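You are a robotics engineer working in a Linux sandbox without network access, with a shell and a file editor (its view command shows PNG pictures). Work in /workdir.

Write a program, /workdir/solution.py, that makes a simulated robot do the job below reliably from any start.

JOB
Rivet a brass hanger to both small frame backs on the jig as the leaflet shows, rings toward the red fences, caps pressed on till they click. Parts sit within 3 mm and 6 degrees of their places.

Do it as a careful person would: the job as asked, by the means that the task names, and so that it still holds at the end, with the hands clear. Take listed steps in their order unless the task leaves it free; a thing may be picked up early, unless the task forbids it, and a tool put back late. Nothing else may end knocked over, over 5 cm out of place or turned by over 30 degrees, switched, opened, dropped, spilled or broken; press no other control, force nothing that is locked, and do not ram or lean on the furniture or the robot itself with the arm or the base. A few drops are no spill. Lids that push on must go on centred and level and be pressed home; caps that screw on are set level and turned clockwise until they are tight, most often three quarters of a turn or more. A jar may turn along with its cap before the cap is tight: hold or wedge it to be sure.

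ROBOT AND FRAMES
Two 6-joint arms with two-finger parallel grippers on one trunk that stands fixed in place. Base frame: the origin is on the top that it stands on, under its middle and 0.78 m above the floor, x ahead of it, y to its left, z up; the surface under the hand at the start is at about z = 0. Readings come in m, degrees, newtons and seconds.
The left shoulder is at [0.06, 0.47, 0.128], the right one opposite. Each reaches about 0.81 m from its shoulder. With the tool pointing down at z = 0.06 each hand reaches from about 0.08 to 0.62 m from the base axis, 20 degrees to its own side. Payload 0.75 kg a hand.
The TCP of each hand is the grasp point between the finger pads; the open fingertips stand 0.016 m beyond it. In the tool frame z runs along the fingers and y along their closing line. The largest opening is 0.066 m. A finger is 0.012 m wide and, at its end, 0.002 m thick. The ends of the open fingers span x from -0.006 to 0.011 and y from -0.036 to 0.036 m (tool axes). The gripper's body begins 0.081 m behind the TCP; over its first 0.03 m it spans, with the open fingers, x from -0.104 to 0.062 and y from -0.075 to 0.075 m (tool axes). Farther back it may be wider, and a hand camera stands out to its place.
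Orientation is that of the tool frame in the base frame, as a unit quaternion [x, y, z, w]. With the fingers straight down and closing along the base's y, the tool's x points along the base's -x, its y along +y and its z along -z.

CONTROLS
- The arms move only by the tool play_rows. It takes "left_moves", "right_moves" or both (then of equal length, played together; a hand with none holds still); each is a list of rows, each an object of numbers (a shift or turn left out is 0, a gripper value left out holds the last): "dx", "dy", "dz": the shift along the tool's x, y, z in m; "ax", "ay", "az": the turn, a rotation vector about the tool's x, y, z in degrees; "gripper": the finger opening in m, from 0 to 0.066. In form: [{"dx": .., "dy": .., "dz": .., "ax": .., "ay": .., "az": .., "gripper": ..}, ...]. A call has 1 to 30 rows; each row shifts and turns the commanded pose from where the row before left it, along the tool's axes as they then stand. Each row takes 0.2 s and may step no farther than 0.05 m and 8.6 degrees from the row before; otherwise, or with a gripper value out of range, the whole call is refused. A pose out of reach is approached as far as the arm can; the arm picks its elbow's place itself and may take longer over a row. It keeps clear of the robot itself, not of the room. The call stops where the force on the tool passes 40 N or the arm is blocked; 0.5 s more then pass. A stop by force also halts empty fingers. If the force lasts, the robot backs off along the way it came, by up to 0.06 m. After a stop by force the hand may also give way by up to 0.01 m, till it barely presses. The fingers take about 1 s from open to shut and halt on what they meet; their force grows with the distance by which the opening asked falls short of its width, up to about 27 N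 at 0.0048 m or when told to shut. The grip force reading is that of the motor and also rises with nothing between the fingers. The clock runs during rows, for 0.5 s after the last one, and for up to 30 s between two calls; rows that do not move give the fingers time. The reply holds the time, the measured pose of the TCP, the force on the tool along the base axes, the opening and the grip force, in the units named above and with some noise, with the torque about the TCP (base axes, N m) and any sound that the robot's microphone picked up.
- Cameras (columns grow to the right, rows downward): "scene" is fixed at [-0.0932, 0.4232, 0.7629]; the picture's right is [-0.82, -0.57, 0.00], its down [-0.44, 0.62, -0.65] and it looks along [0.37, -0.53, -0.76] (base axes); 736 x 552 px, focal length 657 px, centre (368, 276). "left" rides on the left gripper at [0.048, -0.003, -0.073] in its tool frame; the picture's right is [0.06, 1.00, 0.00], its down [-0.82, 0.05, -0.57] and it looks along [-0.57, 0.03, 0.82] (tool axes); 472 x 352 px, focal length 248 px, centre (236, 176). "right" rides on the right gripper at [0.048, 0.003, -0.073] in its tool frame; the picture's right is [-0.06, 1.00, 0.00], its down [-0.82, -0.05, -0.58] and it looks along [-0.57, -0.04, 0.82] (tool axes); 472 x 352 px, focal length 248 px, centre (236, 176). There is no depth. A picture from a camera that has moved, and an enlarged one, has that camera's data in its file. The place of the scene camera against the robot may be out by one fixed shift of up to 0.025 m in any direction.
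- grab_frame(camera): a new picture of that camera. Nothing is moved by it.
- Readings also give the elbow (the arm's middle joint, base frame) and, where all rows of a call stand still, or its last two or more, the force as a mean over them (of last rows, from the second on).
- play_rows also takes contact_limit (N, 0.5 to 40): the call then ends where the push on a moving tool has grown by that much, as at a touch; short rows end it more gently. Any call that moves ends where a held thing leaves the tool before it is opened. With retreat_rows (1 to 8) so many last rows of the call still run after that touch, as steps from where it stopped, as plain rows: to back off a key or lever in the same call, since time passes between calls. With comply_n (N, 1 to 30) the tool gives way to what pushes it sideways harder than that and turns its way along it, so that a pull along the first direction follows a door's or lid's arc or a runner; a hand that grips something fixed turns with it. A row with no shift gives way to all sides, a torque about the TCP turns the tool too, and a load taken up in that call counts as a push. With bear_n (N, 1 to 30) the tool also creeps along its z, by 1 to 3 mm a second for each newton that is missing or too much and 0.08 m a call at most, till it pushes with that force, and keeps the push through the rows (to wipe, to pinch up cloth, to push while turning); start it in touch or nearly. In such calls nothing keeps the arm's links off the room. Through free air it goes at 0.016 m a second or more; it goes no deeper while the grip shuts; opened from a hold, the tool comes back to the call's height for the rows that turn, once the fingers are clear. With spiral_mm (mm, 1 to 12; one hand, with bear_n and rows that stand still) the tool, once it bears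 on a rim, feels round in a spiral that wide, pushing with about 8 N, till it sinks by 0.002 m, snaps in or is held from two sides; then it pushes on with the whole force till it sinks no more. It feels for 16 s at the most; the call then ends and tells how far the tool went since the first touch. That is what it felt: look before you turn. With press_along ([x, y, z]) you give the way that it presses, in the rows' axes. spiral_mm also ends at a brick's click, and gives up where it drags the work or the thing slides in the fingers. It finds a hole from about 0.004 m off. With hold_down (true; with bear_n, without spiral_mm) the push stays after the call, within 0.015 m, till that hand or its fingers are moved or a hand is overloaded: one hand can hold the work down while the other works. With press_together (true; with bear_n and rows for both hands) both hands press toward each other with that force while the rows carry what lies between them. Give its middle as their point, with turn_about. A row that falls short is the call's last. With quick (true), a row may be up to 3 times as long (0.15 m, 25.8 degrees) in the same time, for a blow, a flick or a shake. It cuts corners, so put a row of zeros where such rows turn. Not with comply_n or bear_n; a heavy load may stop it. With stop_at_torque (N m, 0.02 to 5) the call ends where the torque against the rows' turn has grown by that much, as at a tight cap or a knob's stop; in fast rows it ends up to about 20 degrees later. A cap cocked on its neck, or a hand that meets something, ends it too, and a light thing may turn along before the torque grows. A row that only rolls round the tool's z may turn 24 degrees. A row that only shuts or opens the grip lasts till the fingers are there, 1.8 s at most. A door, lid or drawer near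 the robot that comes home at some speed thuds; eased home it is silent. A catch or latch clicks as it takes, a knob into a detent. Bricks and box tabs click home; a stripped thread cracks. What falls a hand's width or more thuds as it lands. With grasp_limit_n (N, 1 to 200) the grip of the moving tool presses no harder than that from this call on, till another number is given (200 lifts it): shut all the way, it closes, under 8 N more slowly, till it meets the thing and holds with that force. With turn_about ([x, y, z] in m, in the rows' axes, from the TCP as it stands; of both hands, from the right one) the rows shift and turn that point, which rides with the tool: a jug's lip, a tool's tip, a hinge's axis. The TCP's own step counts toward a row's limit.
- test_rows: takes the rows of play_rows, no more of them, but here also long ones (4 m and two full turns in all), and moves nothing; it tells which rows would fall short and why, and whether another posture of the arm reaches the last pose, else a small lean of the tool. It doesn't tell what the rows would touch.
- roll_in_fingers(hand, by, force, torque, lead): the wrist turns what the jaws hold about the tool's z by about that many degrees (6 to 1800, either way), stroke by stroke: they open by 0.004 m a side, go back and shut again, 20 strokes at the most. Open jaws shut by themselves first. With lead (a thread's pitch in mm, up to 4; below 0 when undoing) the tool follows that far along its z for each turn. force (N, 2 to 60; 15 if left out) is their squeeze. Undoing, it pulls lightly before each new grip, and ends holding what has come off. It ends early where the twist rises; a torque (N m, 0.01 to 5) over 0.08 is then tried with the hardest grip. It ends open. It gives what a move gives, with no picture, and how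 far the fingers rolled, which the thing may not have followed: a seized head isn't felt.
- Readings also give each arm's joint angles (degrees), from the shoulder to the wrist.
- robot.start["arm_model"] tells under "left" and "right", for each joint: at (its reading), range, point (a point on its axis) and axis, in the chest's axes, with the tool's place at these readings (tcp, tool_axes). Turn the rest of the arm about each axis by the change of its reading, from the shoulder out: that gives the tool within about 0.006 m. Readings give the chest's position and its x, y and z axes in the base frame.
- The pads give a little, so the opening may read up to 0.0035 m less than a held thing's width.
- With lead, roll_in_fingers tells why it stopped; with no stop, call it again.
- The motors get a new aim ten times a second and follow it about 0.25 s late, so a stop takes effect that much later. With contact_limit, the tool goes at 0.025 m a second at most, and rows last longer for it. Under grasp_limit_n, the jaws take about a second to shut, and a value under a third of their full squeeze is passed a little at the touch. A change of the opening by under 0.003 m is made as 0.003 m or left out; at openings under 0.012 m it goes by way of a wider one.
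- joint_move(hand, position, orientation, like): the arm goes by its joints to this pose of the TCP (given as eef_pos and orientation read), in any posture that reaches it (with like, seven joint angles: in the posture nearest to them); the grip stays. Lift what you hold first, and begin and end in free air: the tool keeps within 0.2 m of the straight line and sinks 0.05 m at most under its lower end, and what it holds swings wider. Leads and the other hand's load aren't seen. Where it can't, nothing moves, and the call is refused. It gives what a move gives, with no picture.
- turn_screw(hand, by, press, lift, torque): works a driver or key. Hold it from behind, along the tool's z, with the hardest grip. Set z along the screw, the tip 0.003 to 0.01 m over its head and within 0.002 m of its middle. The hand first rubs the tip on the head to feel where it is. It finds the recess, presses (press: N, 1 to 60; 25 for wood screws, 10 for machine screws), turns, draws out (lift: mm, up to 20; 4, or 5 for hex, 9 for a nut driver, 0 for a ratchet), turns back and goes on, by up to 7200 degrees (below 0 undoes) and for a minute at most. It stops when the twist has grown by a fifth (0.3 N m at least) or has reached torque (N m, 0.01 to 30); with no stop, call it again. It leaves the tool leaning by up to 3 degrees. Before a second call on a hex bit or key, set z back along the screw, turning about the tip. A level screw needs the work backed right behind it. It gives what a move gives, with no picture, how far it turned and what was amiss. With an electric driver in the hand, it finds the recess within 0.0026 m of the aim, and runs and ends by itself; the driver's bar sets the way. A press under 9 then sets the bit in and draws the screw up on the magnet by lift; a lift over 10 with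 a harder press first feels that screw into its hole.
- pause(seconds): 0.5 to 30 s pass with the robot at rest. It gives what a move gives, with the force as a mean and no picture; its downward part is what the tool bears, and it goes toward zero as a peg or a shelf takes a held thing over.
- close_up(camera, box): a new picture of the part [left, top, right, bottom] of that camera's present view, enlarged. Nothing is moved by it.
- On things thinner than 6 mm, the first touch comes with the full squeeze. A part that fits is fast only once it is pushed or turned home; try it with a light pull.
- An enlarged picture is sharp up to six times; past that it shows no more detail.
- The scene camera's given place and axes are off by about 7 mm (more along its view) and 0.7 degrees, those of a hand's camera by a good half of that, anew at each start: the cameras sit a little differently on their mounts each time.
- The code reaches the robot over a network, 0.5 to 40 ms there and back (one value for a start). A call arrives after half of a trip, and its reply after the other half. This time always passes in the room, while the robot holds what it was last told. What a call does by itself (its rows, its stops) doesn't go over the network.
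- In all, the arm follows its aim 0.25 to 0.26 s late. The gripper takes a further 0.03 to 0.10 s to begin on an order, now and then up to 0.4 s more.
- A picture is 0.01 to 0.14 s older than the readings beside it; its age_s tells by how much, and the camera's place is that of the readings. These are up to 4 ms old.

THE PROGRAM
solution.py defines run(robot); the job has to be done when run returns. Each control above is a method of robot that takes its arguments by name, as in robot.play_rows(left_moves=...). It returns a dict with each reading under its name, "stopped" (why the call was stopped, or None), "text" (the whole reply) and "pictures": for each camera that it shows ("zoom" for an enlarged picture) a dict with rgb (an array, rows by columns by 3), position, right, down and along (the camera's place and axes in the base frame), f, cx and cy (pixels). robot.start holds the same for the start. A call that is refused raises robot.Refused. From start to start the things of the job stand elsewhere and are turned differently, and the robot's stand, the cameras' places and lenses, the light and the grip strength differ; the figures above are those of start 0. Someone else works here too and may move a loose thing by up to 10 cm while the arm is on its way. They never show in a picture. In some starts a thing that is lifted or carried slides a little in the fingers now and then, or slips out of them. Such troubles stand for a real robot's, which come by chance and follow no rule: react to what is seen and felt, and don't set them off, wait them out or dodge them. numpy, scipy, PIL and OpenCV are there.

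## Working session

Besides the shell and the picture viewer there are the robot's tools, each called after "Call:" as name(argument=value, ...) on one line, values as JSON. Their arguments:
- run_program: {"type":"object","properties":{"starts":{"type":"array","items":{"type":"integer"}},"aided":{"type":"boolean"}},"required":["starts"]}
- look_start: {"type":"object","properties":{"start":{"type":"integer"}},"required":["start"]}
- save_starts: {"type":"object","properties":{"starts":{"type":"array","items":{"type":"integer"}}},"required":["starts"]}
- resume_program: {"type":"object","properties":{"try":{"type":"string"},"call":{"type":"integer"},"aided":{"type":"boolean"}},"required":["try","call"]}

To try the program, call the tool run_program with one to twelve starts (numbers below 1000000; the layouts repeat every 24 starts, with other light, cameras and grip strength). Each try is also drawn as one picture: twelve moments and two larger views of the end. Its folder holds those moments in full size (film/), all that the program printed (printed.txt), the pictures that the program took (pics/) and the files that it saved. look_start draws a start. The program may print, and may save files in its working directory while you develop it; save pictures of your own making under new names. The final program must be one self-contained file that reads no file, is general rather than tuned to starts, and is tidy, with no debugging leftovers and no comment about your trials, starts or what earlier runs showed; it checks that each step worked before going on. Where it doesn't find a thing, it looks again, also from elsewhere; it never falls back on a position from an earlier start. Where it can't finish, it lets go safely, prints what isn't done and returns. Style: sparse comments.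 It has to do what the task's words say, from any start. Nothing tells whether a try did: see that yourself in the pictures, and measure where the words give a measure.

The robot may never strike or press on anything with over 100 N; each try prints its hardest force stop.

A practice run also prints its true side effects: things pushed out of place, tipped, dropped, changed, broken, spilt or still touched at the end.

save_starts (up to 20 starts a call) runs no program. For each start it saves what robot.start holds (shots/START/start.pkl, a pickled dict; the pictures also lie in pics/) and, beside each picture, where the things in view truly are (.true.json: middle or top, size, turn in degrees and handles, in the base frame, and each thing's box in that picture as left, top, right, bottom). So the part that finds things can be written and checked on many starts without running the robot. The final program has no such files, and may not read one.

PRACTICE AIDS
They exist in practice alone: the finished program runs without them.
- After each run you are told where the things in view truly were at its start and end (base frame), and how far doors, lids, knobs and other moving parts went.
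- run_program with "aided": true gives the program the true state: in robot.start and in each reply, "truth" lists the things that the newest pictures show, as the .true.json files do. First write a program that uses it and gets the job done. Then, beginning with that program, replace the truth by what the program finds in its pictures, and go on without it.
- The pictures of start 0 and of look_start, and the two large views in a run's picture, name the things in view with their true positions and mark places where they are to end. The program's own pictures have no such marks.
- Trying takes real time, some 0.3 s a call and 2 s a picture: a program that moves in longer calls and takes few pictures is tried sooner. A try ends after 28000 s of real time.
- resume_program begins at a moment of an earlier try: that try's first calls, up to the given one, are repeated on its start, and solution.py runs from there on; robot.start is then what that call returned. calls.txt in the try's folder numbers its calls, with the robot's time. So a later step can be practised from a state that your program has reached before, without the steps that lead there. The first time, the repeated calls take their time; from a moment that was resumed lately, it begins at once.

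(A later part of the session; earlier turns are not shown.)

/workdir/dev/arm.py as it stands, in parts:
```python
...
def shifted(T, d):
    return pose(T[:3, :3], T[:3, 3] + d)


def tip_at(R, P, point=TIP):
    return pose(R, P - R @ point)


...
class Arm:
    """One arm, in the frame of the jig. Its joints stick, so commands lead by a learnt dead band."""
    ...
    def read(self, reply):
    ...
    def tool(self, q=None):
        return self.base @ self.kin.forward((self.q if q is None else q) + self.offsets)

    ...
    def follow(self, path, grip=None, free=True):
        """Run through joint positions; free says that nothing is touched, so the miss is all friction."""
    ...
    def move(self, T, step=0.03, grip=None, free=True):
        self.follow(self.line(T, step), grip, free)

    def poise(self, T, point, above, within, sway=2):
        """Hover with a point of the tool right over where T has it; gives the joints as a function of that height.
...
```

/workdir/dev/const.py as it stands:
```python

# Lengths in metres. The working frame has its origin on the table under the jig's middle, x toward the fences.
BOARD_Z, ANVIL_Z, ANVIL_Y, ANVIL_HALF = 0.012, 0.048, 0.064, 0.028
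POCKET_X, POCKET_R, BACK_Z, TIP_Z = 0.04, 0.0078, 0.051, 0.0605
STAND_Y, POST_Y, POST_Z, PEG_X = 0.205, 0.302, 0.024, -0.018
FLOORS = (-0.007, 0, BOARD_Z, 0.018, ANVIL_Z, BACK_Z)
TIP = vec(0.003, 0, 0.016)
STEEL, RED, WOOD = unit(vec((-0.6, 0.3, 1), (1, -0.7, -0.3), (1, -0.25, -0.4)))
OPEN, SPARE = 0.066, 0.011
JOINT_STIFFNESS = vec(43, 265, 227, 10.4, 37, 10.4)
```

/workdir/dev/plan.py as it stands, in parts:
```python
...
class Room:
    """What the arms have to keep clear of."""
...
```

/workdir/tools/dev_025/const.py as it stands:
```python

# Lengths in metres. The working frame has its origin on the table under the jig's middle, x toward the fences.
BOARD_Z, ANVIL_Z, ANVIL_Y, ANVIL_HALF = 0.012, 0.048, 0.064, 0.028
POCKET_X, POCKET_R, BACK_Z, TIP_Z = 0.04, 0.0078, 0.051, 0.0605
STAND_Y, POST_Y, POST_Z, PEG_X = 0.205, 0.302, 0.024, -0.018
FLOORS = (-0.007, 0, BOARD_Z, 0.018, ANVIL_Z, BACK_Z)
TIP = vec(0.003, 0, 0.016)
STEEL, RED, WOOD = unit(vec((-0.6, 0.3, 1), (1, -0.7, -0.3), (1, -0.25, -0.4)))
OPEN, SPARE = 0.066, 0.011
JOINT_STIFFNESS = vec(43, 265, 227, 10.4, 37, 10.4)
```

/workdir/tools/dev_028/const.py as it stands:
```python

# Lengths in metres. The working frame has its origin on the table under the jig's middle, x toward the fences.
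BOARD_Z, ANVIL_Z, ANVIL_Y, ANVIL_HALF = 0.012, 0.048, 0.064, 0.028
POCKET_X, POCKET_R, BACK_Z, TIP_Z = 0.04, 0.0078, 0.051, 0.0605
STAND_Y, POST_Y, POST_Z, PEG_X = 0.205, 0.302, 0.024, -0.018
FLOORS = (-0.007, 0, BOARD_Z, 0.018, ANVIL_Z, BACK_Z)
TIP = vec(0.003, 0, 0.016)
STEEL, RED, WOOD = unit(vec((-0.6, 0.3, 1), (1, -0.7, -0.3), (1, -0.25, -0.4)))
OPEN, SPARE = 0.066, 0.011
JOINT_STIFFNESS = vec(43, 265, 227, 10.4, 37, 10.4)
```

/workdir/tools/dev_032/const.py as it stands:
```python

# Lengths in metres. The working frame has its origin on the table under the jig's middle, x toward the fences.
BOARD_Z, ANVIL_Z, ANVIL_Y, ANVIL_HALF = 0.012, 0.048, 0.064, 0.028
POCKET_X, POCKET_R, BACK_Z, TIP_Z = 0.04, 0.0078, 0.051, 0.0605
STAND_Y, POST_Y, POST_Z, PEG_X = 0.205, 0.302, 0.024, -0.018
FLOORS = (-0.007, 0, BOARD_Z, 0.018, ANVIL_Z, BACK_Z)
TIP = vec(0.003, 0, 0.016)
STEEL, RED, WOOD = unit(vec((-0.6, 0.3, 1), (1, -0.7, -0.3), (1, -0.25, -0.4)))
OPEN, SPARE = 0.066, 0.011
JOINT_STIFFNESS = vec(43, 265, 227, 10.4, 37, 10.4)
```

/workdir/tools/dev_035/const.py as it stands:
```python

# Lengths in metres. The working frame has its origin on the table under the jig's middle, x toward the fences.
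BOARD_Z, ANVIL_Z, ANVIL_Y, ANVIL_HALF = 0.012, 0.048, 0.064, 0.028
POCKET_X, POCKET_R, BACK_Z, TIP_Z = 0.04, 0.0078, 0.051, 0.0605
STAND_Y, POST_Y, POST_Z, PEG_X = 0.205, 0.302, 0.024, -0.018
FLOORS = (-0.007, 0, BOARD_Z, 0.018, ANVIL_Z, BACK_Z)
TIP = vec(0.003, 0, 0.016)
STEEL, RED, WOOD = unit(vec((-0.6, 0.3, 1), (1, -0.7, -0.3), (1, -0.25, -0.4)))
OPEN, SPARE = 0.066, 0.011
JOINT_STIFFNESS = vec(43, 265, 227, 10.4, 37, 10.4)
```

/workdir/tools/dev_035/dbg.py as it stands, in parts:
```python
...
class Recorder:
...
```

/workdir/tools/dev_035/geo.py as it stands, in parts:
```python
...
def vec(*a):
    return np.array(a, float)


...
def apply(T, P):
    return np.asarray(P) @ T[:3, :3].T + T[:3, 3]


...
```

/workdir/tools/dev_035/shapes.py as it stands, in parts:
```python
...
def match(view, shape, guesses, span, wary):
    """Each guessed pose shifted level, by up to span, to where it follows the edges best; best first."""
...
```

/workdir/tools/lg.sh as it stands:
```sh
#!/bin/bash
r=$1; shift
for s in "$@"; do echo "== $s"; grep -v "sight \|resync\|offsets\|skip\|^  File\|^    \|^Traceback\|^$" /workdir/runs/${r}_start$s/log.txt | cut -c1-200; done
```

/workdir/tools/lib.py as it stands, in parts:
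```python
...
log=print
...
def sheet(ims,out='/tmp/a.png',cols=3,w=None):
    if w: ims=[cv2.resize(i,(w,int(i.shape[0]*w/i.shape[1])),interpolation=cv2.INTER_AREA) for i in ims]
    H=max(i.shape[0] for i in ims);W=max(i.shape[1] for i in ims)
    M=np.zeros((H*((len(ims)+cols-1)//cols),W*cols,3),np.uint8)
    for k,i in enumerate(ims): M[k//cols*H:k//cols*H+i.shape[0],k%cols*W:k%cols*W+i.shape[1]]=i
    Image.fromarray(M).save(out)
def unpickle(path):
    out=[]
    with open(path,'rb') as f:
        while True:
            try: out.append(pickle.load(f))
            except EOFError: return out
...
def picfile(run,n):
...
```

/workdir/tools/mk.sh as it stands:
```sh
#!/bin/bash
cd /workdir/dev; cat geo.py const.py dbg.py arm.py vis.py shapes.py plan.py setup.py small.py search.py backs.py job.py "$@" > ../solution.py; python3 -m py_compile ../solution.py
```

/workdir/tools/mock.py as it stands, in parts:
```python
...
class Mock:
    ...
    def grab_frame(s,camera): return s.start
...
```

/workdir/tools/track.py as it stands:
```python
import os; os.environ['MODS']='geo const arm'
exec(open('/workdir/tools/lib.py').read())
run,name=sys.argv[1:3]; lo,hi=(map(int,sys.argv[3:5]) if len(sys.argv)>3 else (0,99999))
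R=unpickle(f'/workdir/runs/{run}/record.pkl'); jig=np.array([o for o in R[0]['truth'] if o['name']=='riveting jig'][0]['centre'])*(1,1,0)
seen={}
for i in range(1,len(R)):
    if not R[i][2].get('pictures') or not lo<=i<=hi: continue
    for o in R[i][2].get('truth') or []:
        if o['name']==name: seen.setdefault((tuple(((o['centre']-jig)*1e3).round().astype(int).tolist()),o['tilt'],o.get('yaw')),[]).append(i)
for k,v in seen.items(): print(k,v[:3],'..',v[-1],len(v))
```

Call:
resume_program(try="043_start201", call=339, aided=true)

```text
start 201: the program ran to its end; ended at 687 s after 2 calls; force stops 1, the hardest at 46 N; side effects: rv back1 is still touched; rv hanger1 is still touched; picture: runs/044_start201/film.png
truly, at the start (base frame, m): press rivet middle [0.372, 0.306, 0.005], turned 63.0 degrees; small frame back middle [0.335, 0.145, 0.05], turned -90.0 degrees; brass hanger middle [0.334, 0.242, 0.027], turned -90.0 degrees; press rivet middle [0.283, -0.432, 0.007], turned 12.0 degrees; small frame back middle [0.335, -0.265, 0.05], turned 90.0 degrees; brass hanger middle [0.334, -0.362, 0.027], turned -90.0 degrees; rivet cap middle [0.456, 0.198, 0.017], turned -79.0 degrees; rivet cap middle [0.467, -0.282, 0.017], turned -5.0 degrees; riveting jig middle [0.335, -0.06, 0.035], turned -90.0 degrees; riveting board middle [0.335, -0.06, 0.024], turned -90.0 degrees; rubber stamp middle [0.26, 0.34, 0.039], turned -75.0 degrees; mortar crumb middle [0.487, 0.209, -0.004], turned -90.0 degrees; riveting leaflet middle [0.59, -0.16, 0.133], turned -90.0 degrees; tile shard middle [0.441, 0.403, -0.004], turned -90.0 degrees; mortar lump middle [0.495, 0.409, -0.002], turned -90.0 degrees; tile shard middle [0.562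, 0.118, -0.004], turned -90.0 degrees
truly, at the end (base frame, m): press rivet middle [0.367, -0.006, 0.055], turned -173.0 degrees; small frame back middle [0.329, -0.015, 0.052], turned -76.0 degrees; brass hanger middle [0.393, 0.003, 0.06], turned -90.0 degrees; small frame back middle [0.334, -0.126, 0.049], turned -88.0 degrees; brass hanger middle [0.334, -0.362, 0.027], turned -90.0 degrees; rivet cap middle [0.456, 0.198, 0.017], turned -79.0 degrees; rivet cap middle [0.467, -0.282, 0.017], turned -5.0 degrees; riveting jig middle [0.335, -0.06, 0.035], turned -90.0 degrees; riveting board middle [0.335, -0.06, 0.024], turned -90.0 degrees; tile shard middle [0.562, 0.118, -0.004], turned -90.0 degrees; mortar crumb middle [0.487, 0.209, -0.004], turned -90.0 degrees; riveting leaflet middle [0.59, -0.16, 0.133], turned -90.0 degrees; wooden caddy middle [0.53, -0.523, 0.033], turned -65.0 degrees; rubber stamp middle [0.26, 0.34, 0.039], turned -75.0 degrees; picture hanger middle [0.55, -0.447, 0.013], turned 147.0 degrees; wire spool middle [0.509, -0.591, 0.015], turned -70.0 degrees
```

```bash
cd /workdir; grep -v "^\(left\|right\|chest\)" runs/044_start201/log.txt | cut -c1-260; python3 tools/track.py 043_start201 "press rivet" 180 356;  python3 - <<'E'
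import os; os.environ['MODS']='geo const arm'
exec(open('/workdir/tools/lib.py').read())
import glob
R=unpickle('/workdir/runs/043_start201/record.pkl')
for o in R[331][2]['truth']: print(o)
ims=[np.array(Image.open(picfile('043_start201',n)).convert('RGB')) for n in (232,331,332)]
ims+=[np.array(Image.open(f).convert('RGB')) for f in sorted(glob.glob('/workdir/runs/044_start201/pics/*zoom*.png'))]
sheet(ims,cols=3,w=500)
E
```

```text
[0] clock: 687.1
stops so far: 1, the hardest at 46 N
stopped in row 6 (left hand): the force on the tool passed its limit at 46 N (the readings are from after the stop); the commanded pose is now the measured one
[1] {'name': 'press rivet', 'centre': [0.367, -0.006, 0.055], 'size': [0.014, 0.014, 0.014], 'yaw': -173.0, 'tilt': 0, 'foot_top_z': [0.048, 0.062]}
[1] {'name': 'small frame back', 'centre': [0.329, -0.015, 0.052], 'size': [0.1, 0.18, 0.003], 'yaw': -76.0, 'tilt': 0, 'foot_top_z': [0.049, 0.054]}
[1] {'name': 'brass hanger', 'centre': [0.393, 0.003, 0.06], 'size': [0.03, 0.051, 0.006], 'yaw': -90.0, 'tilt': 3, 'foot_top_z': [0.056, 0.065]}
[1] {'name': 'press rivet', 'centre': [0.375, -0.125, 0.053], 'size': [0.014, 0.014, 0.014], 'yaw': 41.0, 'tilt': 0, 'foot_top_z': [0.046, 0.06]}
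[1] {'name': 'small frame back', 'centre': [0.334, -0.126, 0.049], 'size': [0.1, 0.18, 0.003], 'yaw': -88.0, 'tilt': 0, 'foot_top_z': [0.048, 0.051]}
[1] {'name': 'brass hanger', 'centre': [0.334, -0.362, 0.027], 'size': [0.03, 0.051, 0.006], 'yaw': -90.0, 'tilt': 0, 'foot_top_z': [0.024, 0.03]}
[1] {'name': 'rivet cap', 'centre': [0.456, 0.198, 0.017], 'size': [0.014, 0.014, 0.01], 'yaw': -79.0, 'tilt': 0, 'foot_top_z': [0.012, 0.022]}
[1] {'name': 'rivet cap', 'centre': [0.467, -0.282, 0.017], 'size': [0.014, 0.014, 0.01], 'yaw': -5.0, 'tilt': 0, 'foot_top_z': [0.012, 0.022]}
[1] {'name': 'riveting jig', 'centre': [0.335, -0.06, 0.035], 'size': [0.24, 0.21, 0.046], 'yaw': -90.0, 'tilt': 0, 'foot_top_z': [0.012, 0.058]}
[1] {'name': 'riveting board', 'centre': [0.335, -0.06, 0.024], 'size': [0.68, 0.28, 0.048], 'yaw': -90.0, 'tilt': 0, 'foot_top_z': [0.0, 0.048]}
[1] {'name': 'tile shard', 'centre': [0.562, 0.118, -0.004], 'size': [0.014, 0.015, 0.005], 'yaw': -90.0, 'tilt': 0, 'foot_top_z': [-0.007, -0.002]}
[1] {'name': 'mortar crumb', 'centre': [0.487, 0.209, -0.004], 'size': [0.016, 0.017, 0.006], 'yaw': -90.0, 'tilt': 0, 'foot_top_z': [-0.007, -0.001]}
[1] {'name': 'riveting leaflet', 'centre': [0.59, -0.16, 0.133], 'size': [0.42, 0.193, 0.265], 'yaw': -90.0, 'tilt': 0, 'foot_top_z': [0.0, 0.265]}
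[1] {'name': 'wooden caddy', 'centre': [0.53, -0.523, 0.033], 'size': [0.191, 0.187, 0.065], 'yaw': -65.0, 'tilt': 0, 'foot_top_z': [0.0, 0.065], 'handles': [[0.53, -0.521, 0.057]]}
[1] {'name': 'rubber stamp', 'centre': [0.26, 0.34, 0.039], 'size': [0.062, 0.032, 0.078], 'yaw': -75.0, 'tilt': 0, 'foot_top_z': [0.0, 0.078], 'handles': [[0.26, 0.34, 0.061]]}
[1] {'name': 'picture hanger', 'centre': [0.55, -0.447, 0.013], 'size': [0.011, 0.018, 0.003], 'yaw': 147.0, 'tilt': 17, 'foot_top_z': [0.009, 0.017]}
[2] {'name': 'press rivet', 'centre': [0.367, -0.006, 0.055], 'size': [0.014, 0.014, 0.014], 'yaw': -173.0, 'tilt': 0, 'foot_top_z': [0.048, 0.062]}
[2] {'name': 'small frame back', 'centre': [0.329, -0.015, 0.052], 'size': [0.1, 0.18, 0.003], 'yaw': -76.0, 'tilt': 1, 'foot_top_z': [0.049, 0.054]}
[2] {'name': 'brass hanger', 'centre': [0.393, 0.003, 0.06], 'size': [0.03, 0.051, 0.006], 'yaw': -90.0, 'tilt': 3, 'foot_top_z': [0.056, 0.065]}
[2] {'name': 'press rivet', 'centre': [0.375, -0.125, 0.053], 'size': [0.014, 0.014, 0.014], 'yaw': 41.0, 'tilt': 0, 'foot_top_z': [0.046, 0.06]}
[2] {'name': 'small frame back', 'centre': [0.334, -0.126, 0.049], 'size': [0.1, 0.18, 0.003], 'yaw': -88.0, 'tilt': 0, 'foot_top_z': [0.048, 0.051]}
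[2] {'name': 'brass hanger', 'centre': [0.334, -0.362, 0.027], 'size': [0.03, 0.051, 0.006], 'yaw': -90.0, 'tilt': 0, 'foot_top_z': [0.024, 0.03]}
[2] {'name': 'rivet cap', 'centre': [0.456, 0.198, 0.017], 'size': [0.014, 0.014, 0.01], 'yaw': -79.0, 'tilt': 0, 'foot_top_z': [0.012, 0.022]}
[2] {'name': 'rivet cap', 'centre': [0.467, -0.282, 0.017], 'size': [0.014, 0.014, 0.01], 'yaw': -5.0, 'tilt': 0, 'foot_top_z': [0.012, 0.022]}
[2] {'name': 'riveting jig', 'centre': [0.335, -0.06, 0.035], 'size': [0.24, 0.21, 0.046], 'yaw': -90.0, 'tilt': 0, 'foot_top_z': [0.012, 0.058]}
[2] {'name': 'riveting board', 'centre': [0.335, -0.06, 0.024], 'size': [0.68, 0.28, 0.048], 'yaw': -90.0, 'tilt': 0, 'foot_top_z': [0.0, 0.048]}
[2] {'name': 'tile shard', 'centre': [0.562, 0.118, -0.004], 'size': [0.014, 0.015, 0.005], 'yaw': -90.0, 'tilt': 0, 'foot_top_z': [-0.007, -0.002]}
[2] {'name': 'mortar crumb', 'centre': [0.487, 0.209, -0.004], 'size': [0.016, 0.017, 0.006], 'yaw': -90.0, 'tilt': 0, 'foot_top_z': [-0.007, -0.001]}
[2] {'name': 'riveting leaflet', 'centre': [0.59, -0.16, 0.133], 'size': [0.42, 0.193, 0.265], 'yaw': -90.0, 'tilt': 0, 'foot_top_z': [0.0, 0.265]}
[2] {'name': 'wooden caddy', 'centre': [0.53, -0.523, 0.033], 'size': [0.191, 0.187, 0.065], 'yaw': -65.0, 'tilt': 0, 'foot_top_z': [0.0, 0.065], 'handles': [[0.53, -0.521, 0.057]]}
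[2] {'name': 'rubber stamp', 'centre': [0.26, 0.34, 0.039], 'size': [0.062, 0.032, 0.078], 'yaw': -75.0, 'tilt': 0, 'foot_top_z': [0.0, 0.078], 'handles': [[0.26, 0.34, 0.061]]}
[2] {'name': 'picture hanger', 'centre': [0.55, -0.447, 0.013], 'size': [0.011, 0.018, 0.003], 'yaw': 147.0, 'tilt': 17, 'foot_top_z': [0.009, 0.017]}
((40, 64, 53), 0, 154.0) [186, 187, 188] .. 216 13
((40, -65, 53), 0, 41.0) [186, 187, 188] .. 332 45
((40, 64, 53), 0, 155.0) [222, 223] .. 223 2
((39, 64, 53), 0, 155.0) [232, 233, 238] .. 332 30
((33, 47, 55), 1, -175.0) [348, 351, 354] .. 354 3
((40, -64, 53), 0, 41.0) [348, 351, 354] .. 354 3
{'name': 'press rivet', 'centre': [0.374, 0.004, 0.053], 'size': [0.014, 0.014, 0.014], 'yaw': 155.0, 'tilt': 0, 'foot_top_z': [0.046, 0.06]}
{'name': 'small frame back', 'centre': [0.334, 0.006, 0.05], 'size': [0.1, 0.18, 0.003], 'yaw': -92.0, 'tilt': 0, 'foot_top_z': [0.048, 0.051]}
{'name': 'brass hanger', 'centre': [0.41, 0.004, 0.079], 'size': [0.03, 0.051, 0.006], 'yaw': -90.0, 'tilt': 1, 'foot_top_z': [0.075, 0.082]}
{'name': 'press rivet', 'centre': [0.375, -0.125, 0.053], 'size': [0.014, 0.014, 0.014], 'yaw': 41.0, 'tilt': 0, 'foot_top_z': [0.046, 0.06]}
{'name': 'small frame back', 'centre': [0.334, -0.126, 0.05], 'size': [0.1, 0.18, 0.003], 'yaw': -88.0, 'tilt': 0, 'foot_top_z': [0.048, 0.051]}
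{'name': 'brass hanger', 'centre': [0.334, -0.362, 0.027], 'size': [0.03, 0.051, 0.006], 'yaw': -90.0, 'tilt': 0, 'foot_top_z': [0.024, 0.03]}
{'name': 'rivet cap', 'centre': [0.456, 0.198, 0.017], 'size': [0.014, 0.014, 0.01], 'yaw': -79.0, 'tilt': 0, 'foot_top_z': [0.012, 0.022]}
{'name': 'rivet cap', 'centre': [0.467, -0.282, 0.017], 'size': [0.014, 0.014, 0.01], 'yaw': -5.0, 'tilt': 0, 'foot_top_z': [0.012, 0.022]}
{'name': 'riveting jig', 'centre': [0.335, -0.06, 0.035], 'size': [0.24, 0.21, 0.046], 'yaw': -90.0, 'tilt': 0, 'foot_top_z': [0.012, 0.058]}
{'name': 'riveting board', 'centre': [0.335, -0.06, 0.024], 'size': [0.68, 0.28, 0.048], 'yaw': -90.0, 'tilt': 0, 'foot_top_z': [0.0, 0.048]}
{'name': 'riveting leaflet', 'centre': [0.59, -0.16, 0.133], 'size': [0.42, 0.193, 0.265], 'yaw': -90.0, 'tilt': 0, 'foot_top_z': [0.0, 0.265]}
{'name': 'wooden caddy', 'centre': [0.53, -0.523, 0.033], 'size': [0.191, 0.187, 0.065], 'yaw': -65.0, 'tilt': 0, 'foot_top_z': [0.0, 0.065], 'handles': [[0.53, -0.521, 0.057]]}
{'name': 'picture hanger', 'centre': [0.55, -0.447, 0.013], 'size': [0.011, 0.018, 0.003], 'yaw': 147.0, 'tilt': 17, 'foot_top_z': [0.009, 0.017]}
{'name': 'rubber stamp', 'centre': [0.26, 0.34, 0.039], 'size': [0.062, 0.032, 0.078], 'yaw': -75.0, 'tilt': 0, 'foot_top_z': [0.0, 0.078], 'handles': [[0.26, 0.34, 0.061]]}
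{'name': 'wire spool', 'centre': [0.509, -0.591, 0.015], 'size': [0.041, 0.041, 0.016], 'yaw': -70.0, 'tilt': 0, 'foot_top_z': [0.007, 0.023]}
{'name': 'picture hanger', 'centre': [0.569, -0.459, 0.017], 'size': [0.011, 0.018, 0.003], 'yaw': -90.0, 'tilt': 171, 'foot_top_z': [0.014, 0.02]}
```

View /tmp/a.png

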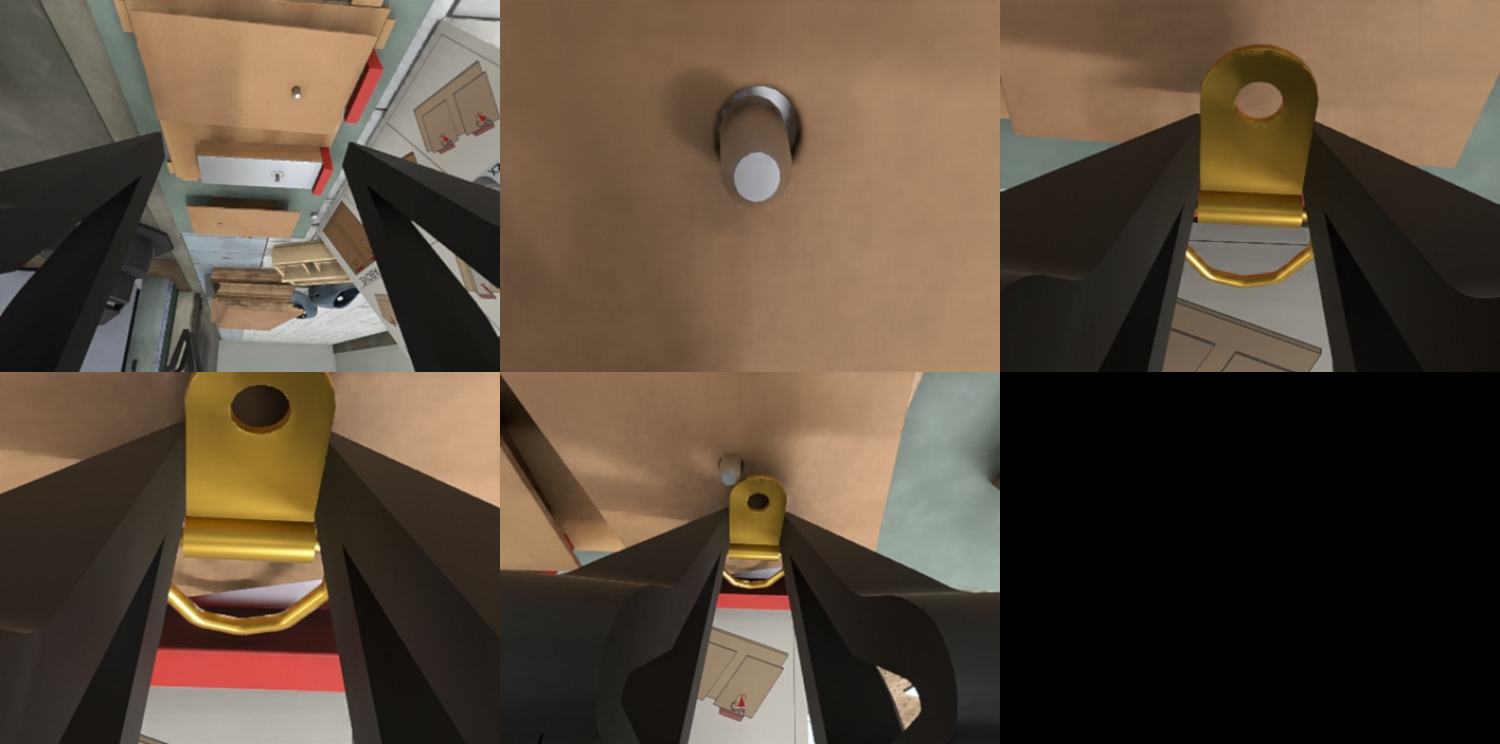

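```bash
cd /workdir; cat > tools/downs.py <<'E'
import os; os.environ['MODS']='geo const arm'
exec(open('/workdir/tools/lib.py').read())
import glob,re
out={}
for f in sorted(glob.glob('/workdir/runs/*/log.txt')):
    run=f.split('/')[-2]
    if not int(sys.argv[1])<=int(run[:3])<=int(sys.argv[2]): continue
    step=None
    for l in open(f):
        m=re.match(r'\[(\d+)\] ----- (\w+) (-?1)',l)
        if m: step=(m[2],int(m[3]))
        m=re.match(r'\[(\d+)\] poise (\d+) \[(.*?)\] elbow (\d+)',l)
        if m: po=(int(m[2]),np.array(m[3].split(),float),int(m[4]))
        m=re.match(r'\[(\d+)\] down (\S+) \[(.*?)\] (\d+) \[(.*?)\]',l)
        if m: out.setdefault(step,[]).append((run,int(m[1]),po[2],float(m[2]),*np.array(m[3].split(),float),int(m[4]),*np.array(m[5].split(),float)))
for k,v in out.items():
    a=np.array([x[2:] for x in v]); print(k,len(v),'elbow short x y z tilt F: mean',a.mean(0),'sd',a.std(0))
    for x in v:
        if np.hypot(x[4],x[5])>1.5 or abs(x[3])>1.8: print('   ',x[0],x[1],np.array(x[2:]))
E
python3 tools/downs.py 25 43; grep -l "passed its limit" runs/0[234]*/printed.txt
```

```text
('set_rivet', -1) 45 elbow short x y z tilt F: mean [83.87  1.    0.36  0.08 -2.    0.91 -4.87 -6.31  0.91] sd [8.33 0.62 0.44 0.43 0.62 0.28 0.8  0.95 1.19]
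    025_start27 89 [67.    1.9   0.18  0.64 -1.05  1.   -5.67 -8.23  2.06]
    030_start151 114 [82.    4.5   0.24 -0.04  1.48  1.   -6.13 -7.35  6.34]
('set_rivet', 1) 45 elbow short x y z tilt F: mean [63.09  1.02  0.26 -0.29 -1.99  0.78 -5.12  8.49  0.11] sd [11.92  0.67  0.33  0.45  0.67  0.42  2.25  3.79  1.06]
    025_start43 140 [47.    2.4   0.26  0.57 -0.64  1.   -7.21 11.33 -0.57]
    026_start109 131 [59.    2.7   0.36 -1.19 -0.34  1.   -5.65 11.77  2.87]
    026_start117 158 [70.    3.4   0.2  -0.84  0.37  0.   -5.77  6.78  2.67]
    030_start139 134 [47.    2.1   0.37 -0.1  -0.88  1.   -6.75 10.78 -0.02]
    034_start146 177 [57.    2.8   0.04 -0.91 -0.23  0.   -3.4   7.9   2.48]
('set_hanger', 1) 42 elbow short x y z tilt F: mean [52.9   1.32  0.39 -0.23 -4.86  1.67 -5.56  9.71 -0.06] sd [3.27 0.88 0.59 0.53 0.81 0.97 3.25 5.21 1.31]
    029_start132 311 [48.    5.2   0.7  -2.25 -1.56  2.   -7.24 11.34  4.06]
    029_start132 327 [ 48.     2.4    0.96  -0.33  -3.8    2.     6.97 -11.33   2.26]
    031_start146 345 [56.    2.    0.82 -0.36 -4.19  1.   -5.52  9.59  0.22]
    031_start147 285 [55.    1.9  -0.26 -0.2  -4.37  2.   -4.48  8.57  0.82]
    033_start319 396 [52.    2.1   0.99 -0.71 -4.17  2.   -7.41 11.87  1.84]
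    034_start319 390 [51.    1.9   0.07 -0.02 -4.26  2.   -7.76 12.18  0.02]
    043_start12 324 [50.    2.    0.39  0.61 -4.24  1.   -6.64 11.16  0.15]
    043_start319 405 [52.    2.1   1.18 -0.39 -3.77  2.   -7.05 11.36  3.26]
    043_start343 323 [52.    2.4   0.91  0.27 -3.85  2.   -7.25 11.81  2.06]
    043_start5 313 [56.    1.5   0.88 -1.38 -4.67  2.   -6.75 11.56 -1.42]
('set_hanger', -1) 42 elbow short x y z tilt F: mean [85.76  0.69  0.23 -0.01 -5.52  1.43 -4.89 -6.1  -0.28] sd [5.03 0.43 0.56 0.51 0.45 0.49 0.71 0.62 0.52]
    025_start41 377 [91.    0.6  -0.61 -1.67 -5.59  1.   -4.39 -5.7  -0.39]
    026_start109 377 [90.    0.1   1.52  0.28 -6.11  1.   -4.49 -5.86 -0.31]
('set_cap', -1) 42 elbow short x y z tilt F: mean [86.95  0.84  0.45  0.19 -6.16  1.88 -4.56 -5.91 -0.06] sd [4.77 0.4  0.38 0.39 0.34 0.32 0.85 0.76 0.82]
    026_start109 422 [91.    2.2   0.88  0.39 -6.26  2.   -4.28 -6.15  3.42]
('set_cap', 1) 42 elbow short x y z tilt F: mean [61.79  0.86  0.23 -0.09 -6.08  2.45 -5.21  7.48 -0.69] sd [11.86  0.38  0.41  0.42  0.49  3.    2.36  6.25  0.67]
    026_start104 995 [60.    1.9  -0.19  0.26 -5.1   1.   -5.33  9.62 -1.39]
runs/023_start20/printed.txt
runs/043_start201/printed.txt
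```

```bash
cd /workdir; for s in 343 337 319 201 12 5; do echo "== $s"; tools/lg.sh 043 $s | sed -n '/centre_back/,/square_hanger/p' | cut -c1-150; python3 tools/track.py 043_start$s "small frame back" 300 9999 | tail -8; done
```

```text
== 343
[416] ----- centre_back -1
[419] inspect back 0.73 [-0.75  2.75 -0.01] [-0.02  0.   -2.37] right True
[419] TROUBLE the right hand cannot get over the rivet ['centre_back', 'come_over']
[422] inspect back 0.8 [-0.53  2.56  0.01] [ 0.    0.01 -2.32] right True
[425] inspect back 0.74 [-0.95  2.34 -0.02] [-0.02  0.01 -2.37] right True
[425] ----- centre_back -1
[428] inspect back 0.8 [-0.63  2.58  0.01] [ 0.    0.01 -2.3 ] right True
[431] poise 0 [ 0.03  0.59 -0.36] elbow 86
[432] beside [ 0.22 -0.19  0.25]
[433] pushed [1.12 0.26 0.73] 1.0
[437] inspect back 0.74 [-0.3   0.25 -0.02] [-0.    0.01 -0.54] right True
[437] ----- square_hanger -1
[500] ----- centre_back 1
[504] inspect back 0.75 [-0.55 -4.06 -0.01] [ 0.12 -0.01  3.69] left True
[508] poise 1 [-0.32 -0.01  1.24] elbow 46
[509] beside [-0.29 -0.67  0.1 ]
[510] pushed [-0.49 -1.38 -1.47] -1.0
[514] inspect back 0.78 [-0.4  -1.26  0.01] [0.18 0.01 0.39] left True
[514] ----- square_hanger 1
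((-1, 60, 50), 0, -86.0) [301, 304, 309] .. 504 9
((-1, -63, 50), 0, -93.0) [301, 304, 309] .. 358 16
((-1, 60, 50), 0, -87.0) [328, 332, 337] .. 483 44
((-1, -62, 50), 0, -92.0) [363, 366, 369] .. 428 19
((0, -64, 50), 0, -91.0) [437, 440, 443] .. 522 21
((-1, 64, 50), 0, -89.0) [514, 518, 522] .. 522 3
== 337
[433] ----- centre_back -1
[436] inspect back 0.71 [-1.14  3.14 -0.03] [-0.03  0.   -2.56] right True
[442] poise 2 [ 0.5  -0.82 -1.3 ] elbow 92
[443] beside [-0.28  0.35 -0.09]
[444] pushed [-1.57  2.38 -0.85] 1.0
[449] inspect back 0.7 [-0.74  1.21 -0.04] [-0.04  0.   -1.14] right True
[449] ----- square_hanger -1
[558] ----- centre_back 1
[561] inspect back 0.73 [-0.99  1.05 -0.05] [ 0.05 -0.01 -2.94] left True
[564] inspect back 0.8 [-0.48  1.12 -0.03] [ 0.02  0.   -2.85] left True
[564] ----- square_hanger 1
((-1, 65, 50), 0, -92.0) [303, 304, 309] .. 331 9
((-1, -62, 50), 0, -93.0) [303, 304, 309] .. 370 18
((-1, 65, 50), 0, -93.0) [336, 339, 344] .. 570 53
((-1, -61, 50), 0, -92.0) [375, 378, 381] .. 418 14
((-1, -61, 50), 0, -93.0) [433, 436] .. 436 2
((-1, -63, 50), 0, -91.0) [449, 452, 455] .. 519 17
((-1, -62, 50), 0, -91.0) [521, 524, 525] .. 570 11
== 319
[494] ----- centre_back -1
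[497] inspect back 0.68 [-3.21  2.35 -0.  ] [-0.    0.01 -1.5 ] right True
[501] poise 0 [0.93 0.2  0.16] elbow 87
[502] beside [ 0.04 -0.16  0.55]
[503] pushed [-0.73  0.76  1.18] 1.0
[507] inspect back 0.73 [-0.01  1.15 -0.03] [ 0.    0.01 -0.38] right True
[507] ----- square_hanger -1
[574] ----- centre_back 1
[578] inspect back 0.74 [-0.57 -3.49 -0.02] [0.15 0.01 3.  ] left True
[582] poise 1 [-0.19 -0.39  0.63] elbow 47
[583] beside [-0.09 -0.    0.32]
[584] pushed [-0.89 -0.25 -1.28] -1.0
[588] inspect back 0.72 [ 0.25 -0.49 -0.03] [ 0.16 -0.01  0.19] left True
[588] ----- square_hanger 1
((-1, -61, 50), 0, -93.0) [380, 381, 386] .. 440 18
((-1, 60, 50), 0, -87.0) [410, 414, 419] .. 541 40
((-1, -62, 50), 0, -91.0) [445, 448, 451] .. 471 11
((0, -62, 50), 0, -91.0) [476, 481, 484] .. 497 5
((0, -63, 50), 0, -90.0) [507, 510, 513] .. 612 24
((0, 60, 50), 0, -87.0) [548, 554, 557] .. 557 3
((-1, 61, 50), 0, -87.0) [574, 578] .. 578 2
((0, 64, 50), 0, -90.0) [588, 592, 608] .. 612 4
== 201
[706] ----- centre_back -1
[709] inspect back 0.54 [-1.19 -2.28 -0.01] [-0.    0.01  4.11] right True
[713] poise 0 [-0.03  0.2  -0.91] elbow 114
[714] beside [ 0.15 -0.56  1.5 ]
[715] pushed [ 0.27 -1.63 -0.2 ] -1.0
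[719] inspect back 0.56 [ 0.34  0.2  -0.01] [0.01 0.01 1.41] right True
[719] ----- square_hanger -1
((-6, 31, 52), 2, -81.0) [515, 518] .. 518 2
((-6, 26, 52), 2, -83.0) [527, 530, 533] .. 579 18
((-6, 26, 51), 2, -83.0) [548] .. 548 1
((-1, -66, 49), 0, -86.0) [548, 587] .. 587 2
((-6, 27, 51), 2, -84.0) [587, 601, 604] .. 709 34
((-6, 27, 52), 2, -84.0) [589, 592] .. 592 2
((-6, 28, 52), 2, -84.0) [719, 722, 734] .. 737 4
((0, -64, 50), 0, -89.0) [719, 722, 734] .. 737 4
== 12
[425] ----- centre_back -1
[428] inspect back 0.77 [-0.25 -1.02 -0.05] [-0.01 -0.    2.21] right True
[431] inspect back 0.73 [-0.01 -0.96 -0.  ] [ 0.02 -0.    2.21] right True
[431] ----- square_hanger -1
[496] ----- centre_back 1
[500] inspect back 0.76 [-0.83  0.48 -0.02] [ 0.16  0.01 -2.57] left True
[503] inspect back 0.82 [-0.66  0.13 -0.01] [ 0.08 -0.04 -2.91] left True
[503] ----- square_hanger 1
((-1, 66, 50), 0, -92.0) [302, 305, 310] .. 324 7
((-1, -66, 50), 0, -87.0) [302, 305, 310] .. 356 16
((-1, 65, 50), 0, -93.0) [329, 332, 337] .. 509 46
((-1, -65, 50), 0, -86.0) [361, 364, 367] .. 405 14
((0, -65, 50), 0, -88.0) [425, 428, 431] .. 509 23
== 5
[409] ----- centre_back -1
[412] inspect back 0.79 [-1.22 -1.06 -0.01] [0.   0.02 3.2 ] right True
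[415] inspect back 0.7 [-0.83 -1.12  0.02] [ 0.02 -0.01  3.15] right True
[415] ----- square_hanger -1
[472] ----- centre_back 1
[475] inspect back 0.74 [-0.3   1.19 -0.05] [ 0.05  0.01 -2.95] left True
[478] inspect back 0.79 [-0.51  1.04 -0.  ] [ 0.01 -0.01 -2.9 ] left True
[478] ----- square_hanger 1
((-1, 64, 50), 0, -92.0) [301, 302, 313] .. 313 3
((-2, -65, 50), 0, -87.0) [301, 302, 313] .. 341 11
((-1, 65, 50), 0, -93.0) [318, 321, 326] .. 484 45
((-1, -65, 50), 0, -87.0) [351, 356, 359] .. 484 37
```

```bash
cd /workdir; cat > dev/kick.py <<'E'


DEPTH, SEED = 0.0062, 0
def run(robot):
    robot = Recorder(robot)
    robot.start = dict(robot.start, pictures={s: robot.grab_frame(camera=s)["pictures"][s] for s in ("right", "left")})
    room = Room([Arm(robot, "left"), Arm(robot, "right")])
    arm = room.arms[0]
    R = arm.tool()[:3, :3]
    origin = TIP + R.T @ vec(-0.011, 0, 0.0025)
    P = apply(arm.tool(), origin) + vec(0.0003, 0, -0.002)
    rng = np.random.default_rng(SEED)
    arm.move(shifted(arm.tool(), 0.012 * Z), 0.005)
    def things():
        t = robot.grab_frame(camera="left")["truth"]
        return [min((o for o in t if o["name"] == n), key=lambda o: abs(o["centre"][1])) for n in ("press rivet", "small frame back", "brass hanger")]
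    for k in range(40):
        a, r = rng.uniform(0, 2 * np.pi), rng.uniform(0.0008, 0.0026)
        off = r * vec(np.cos(a), np.sin(a), 0)
        at = arm.poise(tip_at(R, P + off, origin), origin, 0.002, 5e-4)
        real = apply(arm.tool(), origin) - P
        stop = ""
        try:
            arm.follow([at(-h) for h in np.linspace(0, DEPTH, 4)], free=False)
        except Trouble as t:
            stop = str(t)[50:110]
        end, F = apply(arm.tool(), origin) - P, arm.force
        rivet, back, hanger = things()
        log("TRIAL", k, "from", real * 1e3, "to", end * 1e3, "Fz", F[2], rivet["centre"], rivet["tilt"], back["centre"], back["yaw"], hanger["centre"], hanger["tilt"], stop)
        if np.hypot(rivet["centre"][0] - 0.375, rivet["centre"][1] - 0.004) > 0.003:
            log("KICKED")
            return
        arm.move(shifted(arm.tool(), 0.015 * Z), 0.005)
E
tools/mk.sh kick.py
```

```text
(no output)
```

Call:
resume_program(try="043_start201", call=338, aided=true)

```text
start 201: the program ran to its end; ended at 1169 s after 279 calls; force stops 0; side effects: rv hanger1 is still touched; picture: runs/045_start201/film.png
truly, at the start (base frame, m): press rivet middle [0.372, 0.306, 0.005], turned 63.0 degrees; small frame back middle [0.335, 0.145, 0.05], turned -90.0 degrees; brass hanger middle [0.334, 0.242, 0.027], turned -90.0 degrees; press rivet middle [0.283, -0.432, 0.007], turned 12.0 degrees; small frame back middle [0.335, -0.265, 0.05], turned 90.0 degrees; brass hanger middle [0.334, -0.362, 0.027], turned -90.0 degrees; rivet cap middle [0.456, 0.198, 0.017], turned -79.0 degrees; rivet cap middle [0.467, -0.282, 0.017], turned -5.0 degrees; riveting jig middle [0.335, -0.06, 0.035], turned -90.0 degrees; riveting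 board middle [0.335, -0.06, 0.024], turned -90.0 degrees; rubber stamp middle [0.26, 0.34, 0.039], turned -75.0 degrees; mortar crumb middle [0.487, 0.209, -0.004], turned -90.0 degrees; riveting leaflet middle [0.59, -0.16, 0.133], turned -90.0 degrees; tile shard middle [0.441, 0.403, -0.004], turned -90.0 degrees; mortar lump middle [0.495, 0.409, -0.002], turned -90.0 degrees; tile shard middle [0.562, 0.118, -0.004], turned -90.0 degrees
truly, at the end (base frame, m): press rivet middle [0.375, 0.003, 0.053], turned 149.0 degrees; small frame back middle [0.335, 0.004, 0.05], turned -92.0 degrees; brass hanger middle [0.393, 0.002, 0.075], turned -90.0 degrees; small frame back middle [0.334, -0.126, 0.05], turned -88.0 degrees; brass hanger middle [0.334, -0.362, 0.027], turned -90.0 degrees; rivet cap middle [0.456, 0.198, 0.017], turned -79.0 degrees; rivet cap middle [0.467, -0.282, 0.017], turned -5.0 degrees; riveting jig middle [0.335, -0.06, 0.035], turned -90.0 degrees; riveting board middle [0.335, -0.06, 0.024], turned -90.0 degrees; tile shard middle [0.562, 0.118, -0.004], turned -90.0 degrees; riveting leaflet middle [0.59, -0.16, 0.133], turned -90.0 degrees; wooden caddy middle [0.53, -0.523, 0.033], turned -65.0 degrees; picture hanger middle [0.55, -0.447, 0.013], turned 147.0 degrees; rubber stamp middle [0.26, 0.34, 0.039], turned -75.0 degrees; wire spool middle [0.509, -0.591, 0.015], turned -70.0 degrees; picture hanger middle [0.569, -0.459, 0.017], turned -90.0 degrees
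```

```bash
cd /workdir; grep "TRIAL\|KICK" runs/045_start201/log.txt | cut -c1-230
```

```text
[10] TRIAL 0 from [-1.23 -1.06  1.52] to [-0.04 -0.99 -4.74] Fz 1.54 [0.374, 0.004, 0.053] 0 [0.334, 0.006, 0.05] -92.0 [0.391, 0.003, 0.059] 1 
[17] TRIAL 1 from [1.2  0.31 1.1 ] to [ 0.67  0.09 -4.84] Fz 0.62 [0.374, 0.004, 0.053] 0 [0.334, 0.006, 0.05] -92.0 [0.391, 0.004, 0.059] 1 
[25] TRIAL 2 from [ 1.51 -2.35  2.31] to [ 0.86 -3.18 -0.81] Fz 2.67 [0.375, 0.004, 0.053] 1 [0.334, 0.006, 0.05] -92.0 [0.392, 0.001, 0.063] 1 
[34] TRIAL 3 from [-1.29 -1.64  2.4 ] to [-0.48 -1.52 -0.97] Fz 2.36 [0.375, 0.003, 0.053] 2 [0.334, 0.005, 0.05] -92.0 [0.39, 0.003, 0.063] 1 
[41] TRIAL 4 from [-2.67 -0.56  1.09] to [-1.48 -0.95 -0.87] Fz 3.75 [0.375, 0.003, 0.053] 2 [0.335, 0.005, 0.05] -92.0 [0.389, 0.003, 0.063] 1 
[48] TRIAL 5 from [ 0.03 -0.76  2.4 ] to [ 0.21 -0.46 -4.69] Fz 0.31 [0.375, 0.004, 0.053] 0 [0.335, 0.005, 0.05] -92.0 [0.391, 0.004, 0.059] 2 
[53] TRIAL 6 from [ 0.41 -0.71  1.39] to [ 1.04 -0.76 -4.52] Fz -0.18 [0.375, 0.004, 0.053] 0 [0.335, 0.005, 0.05] -92.0 [0.392, 0.003, 0.059] 2 
[59] TRIAL 7 from [-0.13 -1.24  1.82] to [ 0.62 -2.08 -4.52] Fz 0.12 [0.375, 0.003, 0.053] 1 [0.335, 0.005, 0.05] -92.0 [0.391, 0.002, 0.059] 2 
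[66] TRIAL 8 from [ 0.83 -1.25  2.79] to [ 0.82 -1.73 -4.7 ] Fz 0.56 [0.375, 0.003, 0.053] 1 [0.335, 0.005, 0.05] -92.0 [0.391, 0.002, 0.059] 2 
[73] TRIAL 9 from [-0.78  1.73  1.3 ] to [ 1.14  1.02 -1.1 ] Fz 3.62 [0.375, 0.003, 0.053] 2 [0.335, 0.005, 0.05] -92.0 [0.392, 0.005, 0.063] 1 
[78] TRIAL 10 from [0.72 0.28 2.3 ] to [ 2.32 -0.91 -0.78] Fz 4.03 [0.376, 0.002, 0.053] 6 [0.335, 0.005, 0.05] -92.0 [0.393, 0.003, 0.063] 2 
[86] TRIAL 11 from [-1.34 -1.58  2.24] to [ 0.45 -2.75 -1.19] Fz 3.46 [0.376, 0.003, 0.053] 4 [0.335, 0.005, 0.05] -92.0 [0.391, 0.002, 0.062] 5 
[90] TRIAL 12 from [-1.15 -1.15  2.37] to [-0.43 -0.72 -4.73] Fz 0.03 [0.374, 0.004, 0.053] 1 [0.335, 0.005, 0.05] -92.0 [0.39, 0.003, 0.059] 5 
[95] TRIAL 13 from [ 2.82 -0.24  1.91] to [ 2.04 -0.16 -4.71] Fz 0.64 [0.375, 0.004, 0.053] 1 [0.335, 0.005, 0.05] -92.0 [0.393, 0.004, 0.059] 6 
[104] TRIAL 14 from [-0.7  -1.42  2.62] to [ 0.09 -2.81 -1.58] Fz 3.32 [0.376, 0.003, 0.053] 2 [0.335, 0.005, 0.05] -92.0 [0.391, 0.001, 0.062] 5 
[111] TRIAL 15 from [-0.46 -1.88  2.68] to [ 0.97 -1.8  -4.84] Fz 0.98 [0.375, 0.003, 0.053] 1 [0.335, 0.005, 0.05] -92.0 [0.392, 0.002, 0.059] 6 
[116] TRIAL 16 from [1.71 1.86 2.49] to [ 2.89  2.07 -2.06] Fz 4.01 [0.375, 0.003, 0.053] 2 [0.335, 0.005, 0.05] -92.0 [0.393, 0.006, 0.061] 6 
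[124] TRIAL 17 from [-1.59 -0.08  2.  ] to [ 0.09 -0.85 -1.66] Fz 2.81 [0.376, 0.003, 0.053] 3 [0.335, 0.004, 0.05] -92.0 [0.391, 0.003, 0.062] 6 
[128] TRIAL 18 from [-2.28  0.59  1.69] to [-0.75  0.07 -1.49] Fz 2.51 [0.376, 0.003, 0.053] 2 [0.335, 0.005, 0.05] -92.0 [0.39, 0.004, 0.062] 6 
[136] TRIAL 19 from [ 1.1  -0.55  2.41] to [ 1.57 -1.39 -4.73] Fz 0.9 [0.375, 0.003, 0.053] 0 [0.335, 0.004, 0.05] -92.0 [0.392, 0.003, 0.059] 6 
[145] TRIAL 20 from [-1.75 -0.23  1.6 ] to [ 0.03 -1.28 -4.71] Fz 0.45 [0.374, 0.004, 0.053] 0 [0.335, 0.005, 0.05] -92.0 [0.391, 0.003, 0.059] 6 
[151] TRIAL 21 from [-1.52 -0.64  2.42] to [-0.44 -0.87 -4.63] Fz 0.22 [0.374, 0.004, 0.053] 1 [0.335, 0.005, 0.05] -92.0 [0.39, 0.003, 0.059] 6 
[156] TRIAL 22 from [-1.75  1.63  2.3 ] to [ 0.37  1.33 -2.05] Fz 2.07 [0.375, 0.003, 0.053] 4 [0.335, 0.004, 0.05] -92.0 [0.391, 0.006, 0.061] 6 
[162] TRIAL 23 from [0.33 2.27 1.69] to [ 2.    1.83 -2.46] Fz 2.47 [0.375, 0.003, 0.053] 2 [0.335, 0.004, 0.05] -92.0 [0.393, 0.006, 0.061] 7 
[168] TRIAL 24 from [1.79 1.26 2.21] to [ 3.34  0.32 -2.19] Fz 3.05 [0.375, 0.003, 0.053] 4 [0.335, 0.004, 0.05] -92.0 [0.394, 0.005, 0.061] 7 
[173] TRIAL 25 from [ 0.62 -1.23  2.3 ] to [ 0.52 -1.06 -4.59] Fz 0.53 [0.375, 0.003, 0.053] 0 [0.335, 0.004, 0.05] -92.0 [0.391, 0.003, 0.059] 8 
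[182] TRIAL 26 from [ 0.7  -0.17  2.31] to [ 2.44 -0.92 -4.61] Fz 0.45 [0.376, 0.003, 0.053] 1 [0.335, 0.004, 0.05] -92.0 [0.393, 0.003, 0.059] 8 
[186] TRIAL 27 from [-0.18  1.08  2.3 ] to [ 1.18  1.01 -2.45] Fz 2.26 [0.376, 0.003, 0.053] 2 [0.335, 0.004, 0.05] -92.0 [0.392, 0.005, 0.061] 8 
[191] TRIAL 28 from [-2.19  0.57  1.99] to [-0.31  0.7  -2.35] Fz 2.37 [0.376, 0.003, 0.053] 2 [0.335, 0.004, 0.05] -92.0 [0.39, 0.005, 0.061] 8 
[195] TRIAL 29 from [0.12 0.73 2.39] to [ 2.39  0.34 -2.87] Fz 2.39 [0.375, 0.003, 0.053] 2 [0.335, 0.004, 0.05] -92.0 [0.393, 0.005, 0.061] 8 
[203] TRIAL 30 from [-0.88  0.65  1.69] to [-0.54  0.31 -2.24] Fz 1.55 [0.375, 0.003, 0.053] 1 [0.335, 0.004, 0.05] -92.0 [0.39, 0.004, 0.061] 9 
[211] TRIAL 31 from [1.8  1.24 2.12] to [ 2.67  0.68 -3.12] Fz 1.59 [0.375, 0.003, 0.053] 2 [0.335, 0.004, 0.05] -92.0 [0.393, 0.005, 0.06] 9 
[221] TRIAL 32 from [-1.38  2.01  1.99] to [ 2.12  1.43 -3.08] Fz 2.06 [0.375, 0.003, 0.053] 2 [0.335, 0.004, 0.05] -92.0 [0.393, 0.006, 0.06] 10 
[226] TRIAL 33 from [1.09 2.74 1.5 ] to [ 2.    1.75 -3.01] Fz 1.05 [0.375, 0.003, 0.053] 1 [0.335, 0.004, 0.05] -92.0 [0.393, 0.006, 0.06] 10 
[236] TRIAL 34 from [-0.24  0.93  3.03] to [ 0.16 -0.03 -4.64] Fz 1.39 [0.374, 0.004, 0.053] 0 [0.335, 0.004, 0.05] -92.0 [0.391, 0.004, 0.059] 10 
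[241] TRIAL 35 from [-1.76 -1.99  1.07] to [ 0.29 -2.09 -4.46] Fz 0.71 [0.375, 0.003, 0.053] 2 [0.335, 0.004, 0.05] -92.0 [0.391, 0.002, 0.059] 10 
[251] TRIAL 36 from [-2.81  1.    2.82] to [-0.02  0.63 -2.66] Fz 1.37 [0.375, 0.003, 0.053] 3 [0.335, 0.004, 0.05] -92.0 [0.39, 0.005, 0.061] 10 
[259] TRIAL 37 from [-1.48 -0.41  1.58] to [ 0.61 -0.28 -4.77] Fz 1.67 [0.374, 0.004, 0.053] 0 [0.335, 0.004, 0.05] -92.0 [0.391, 0.004, 0.059] 11 
[271] TRIAL 38 from [-2.   -1.58  3.19] to [ 0.73 -2.1  -4.71] Fz -0.23 [0.375, 0.003, 0.053] 1 [0.335, 0.004, 0.05] -92.0 [0.391, 0.002, 0.059] 11 
[278] TRIAL 39 from [ 1.   -0.35  1.42] to [ 1.88 -1.38 -4.78] Fz 0.93 [0.375, 0.003, 0.053] 0 [0.335, 0.004, 0.05] -92.0 [0.393, 0.003, 0.059] 11 
```

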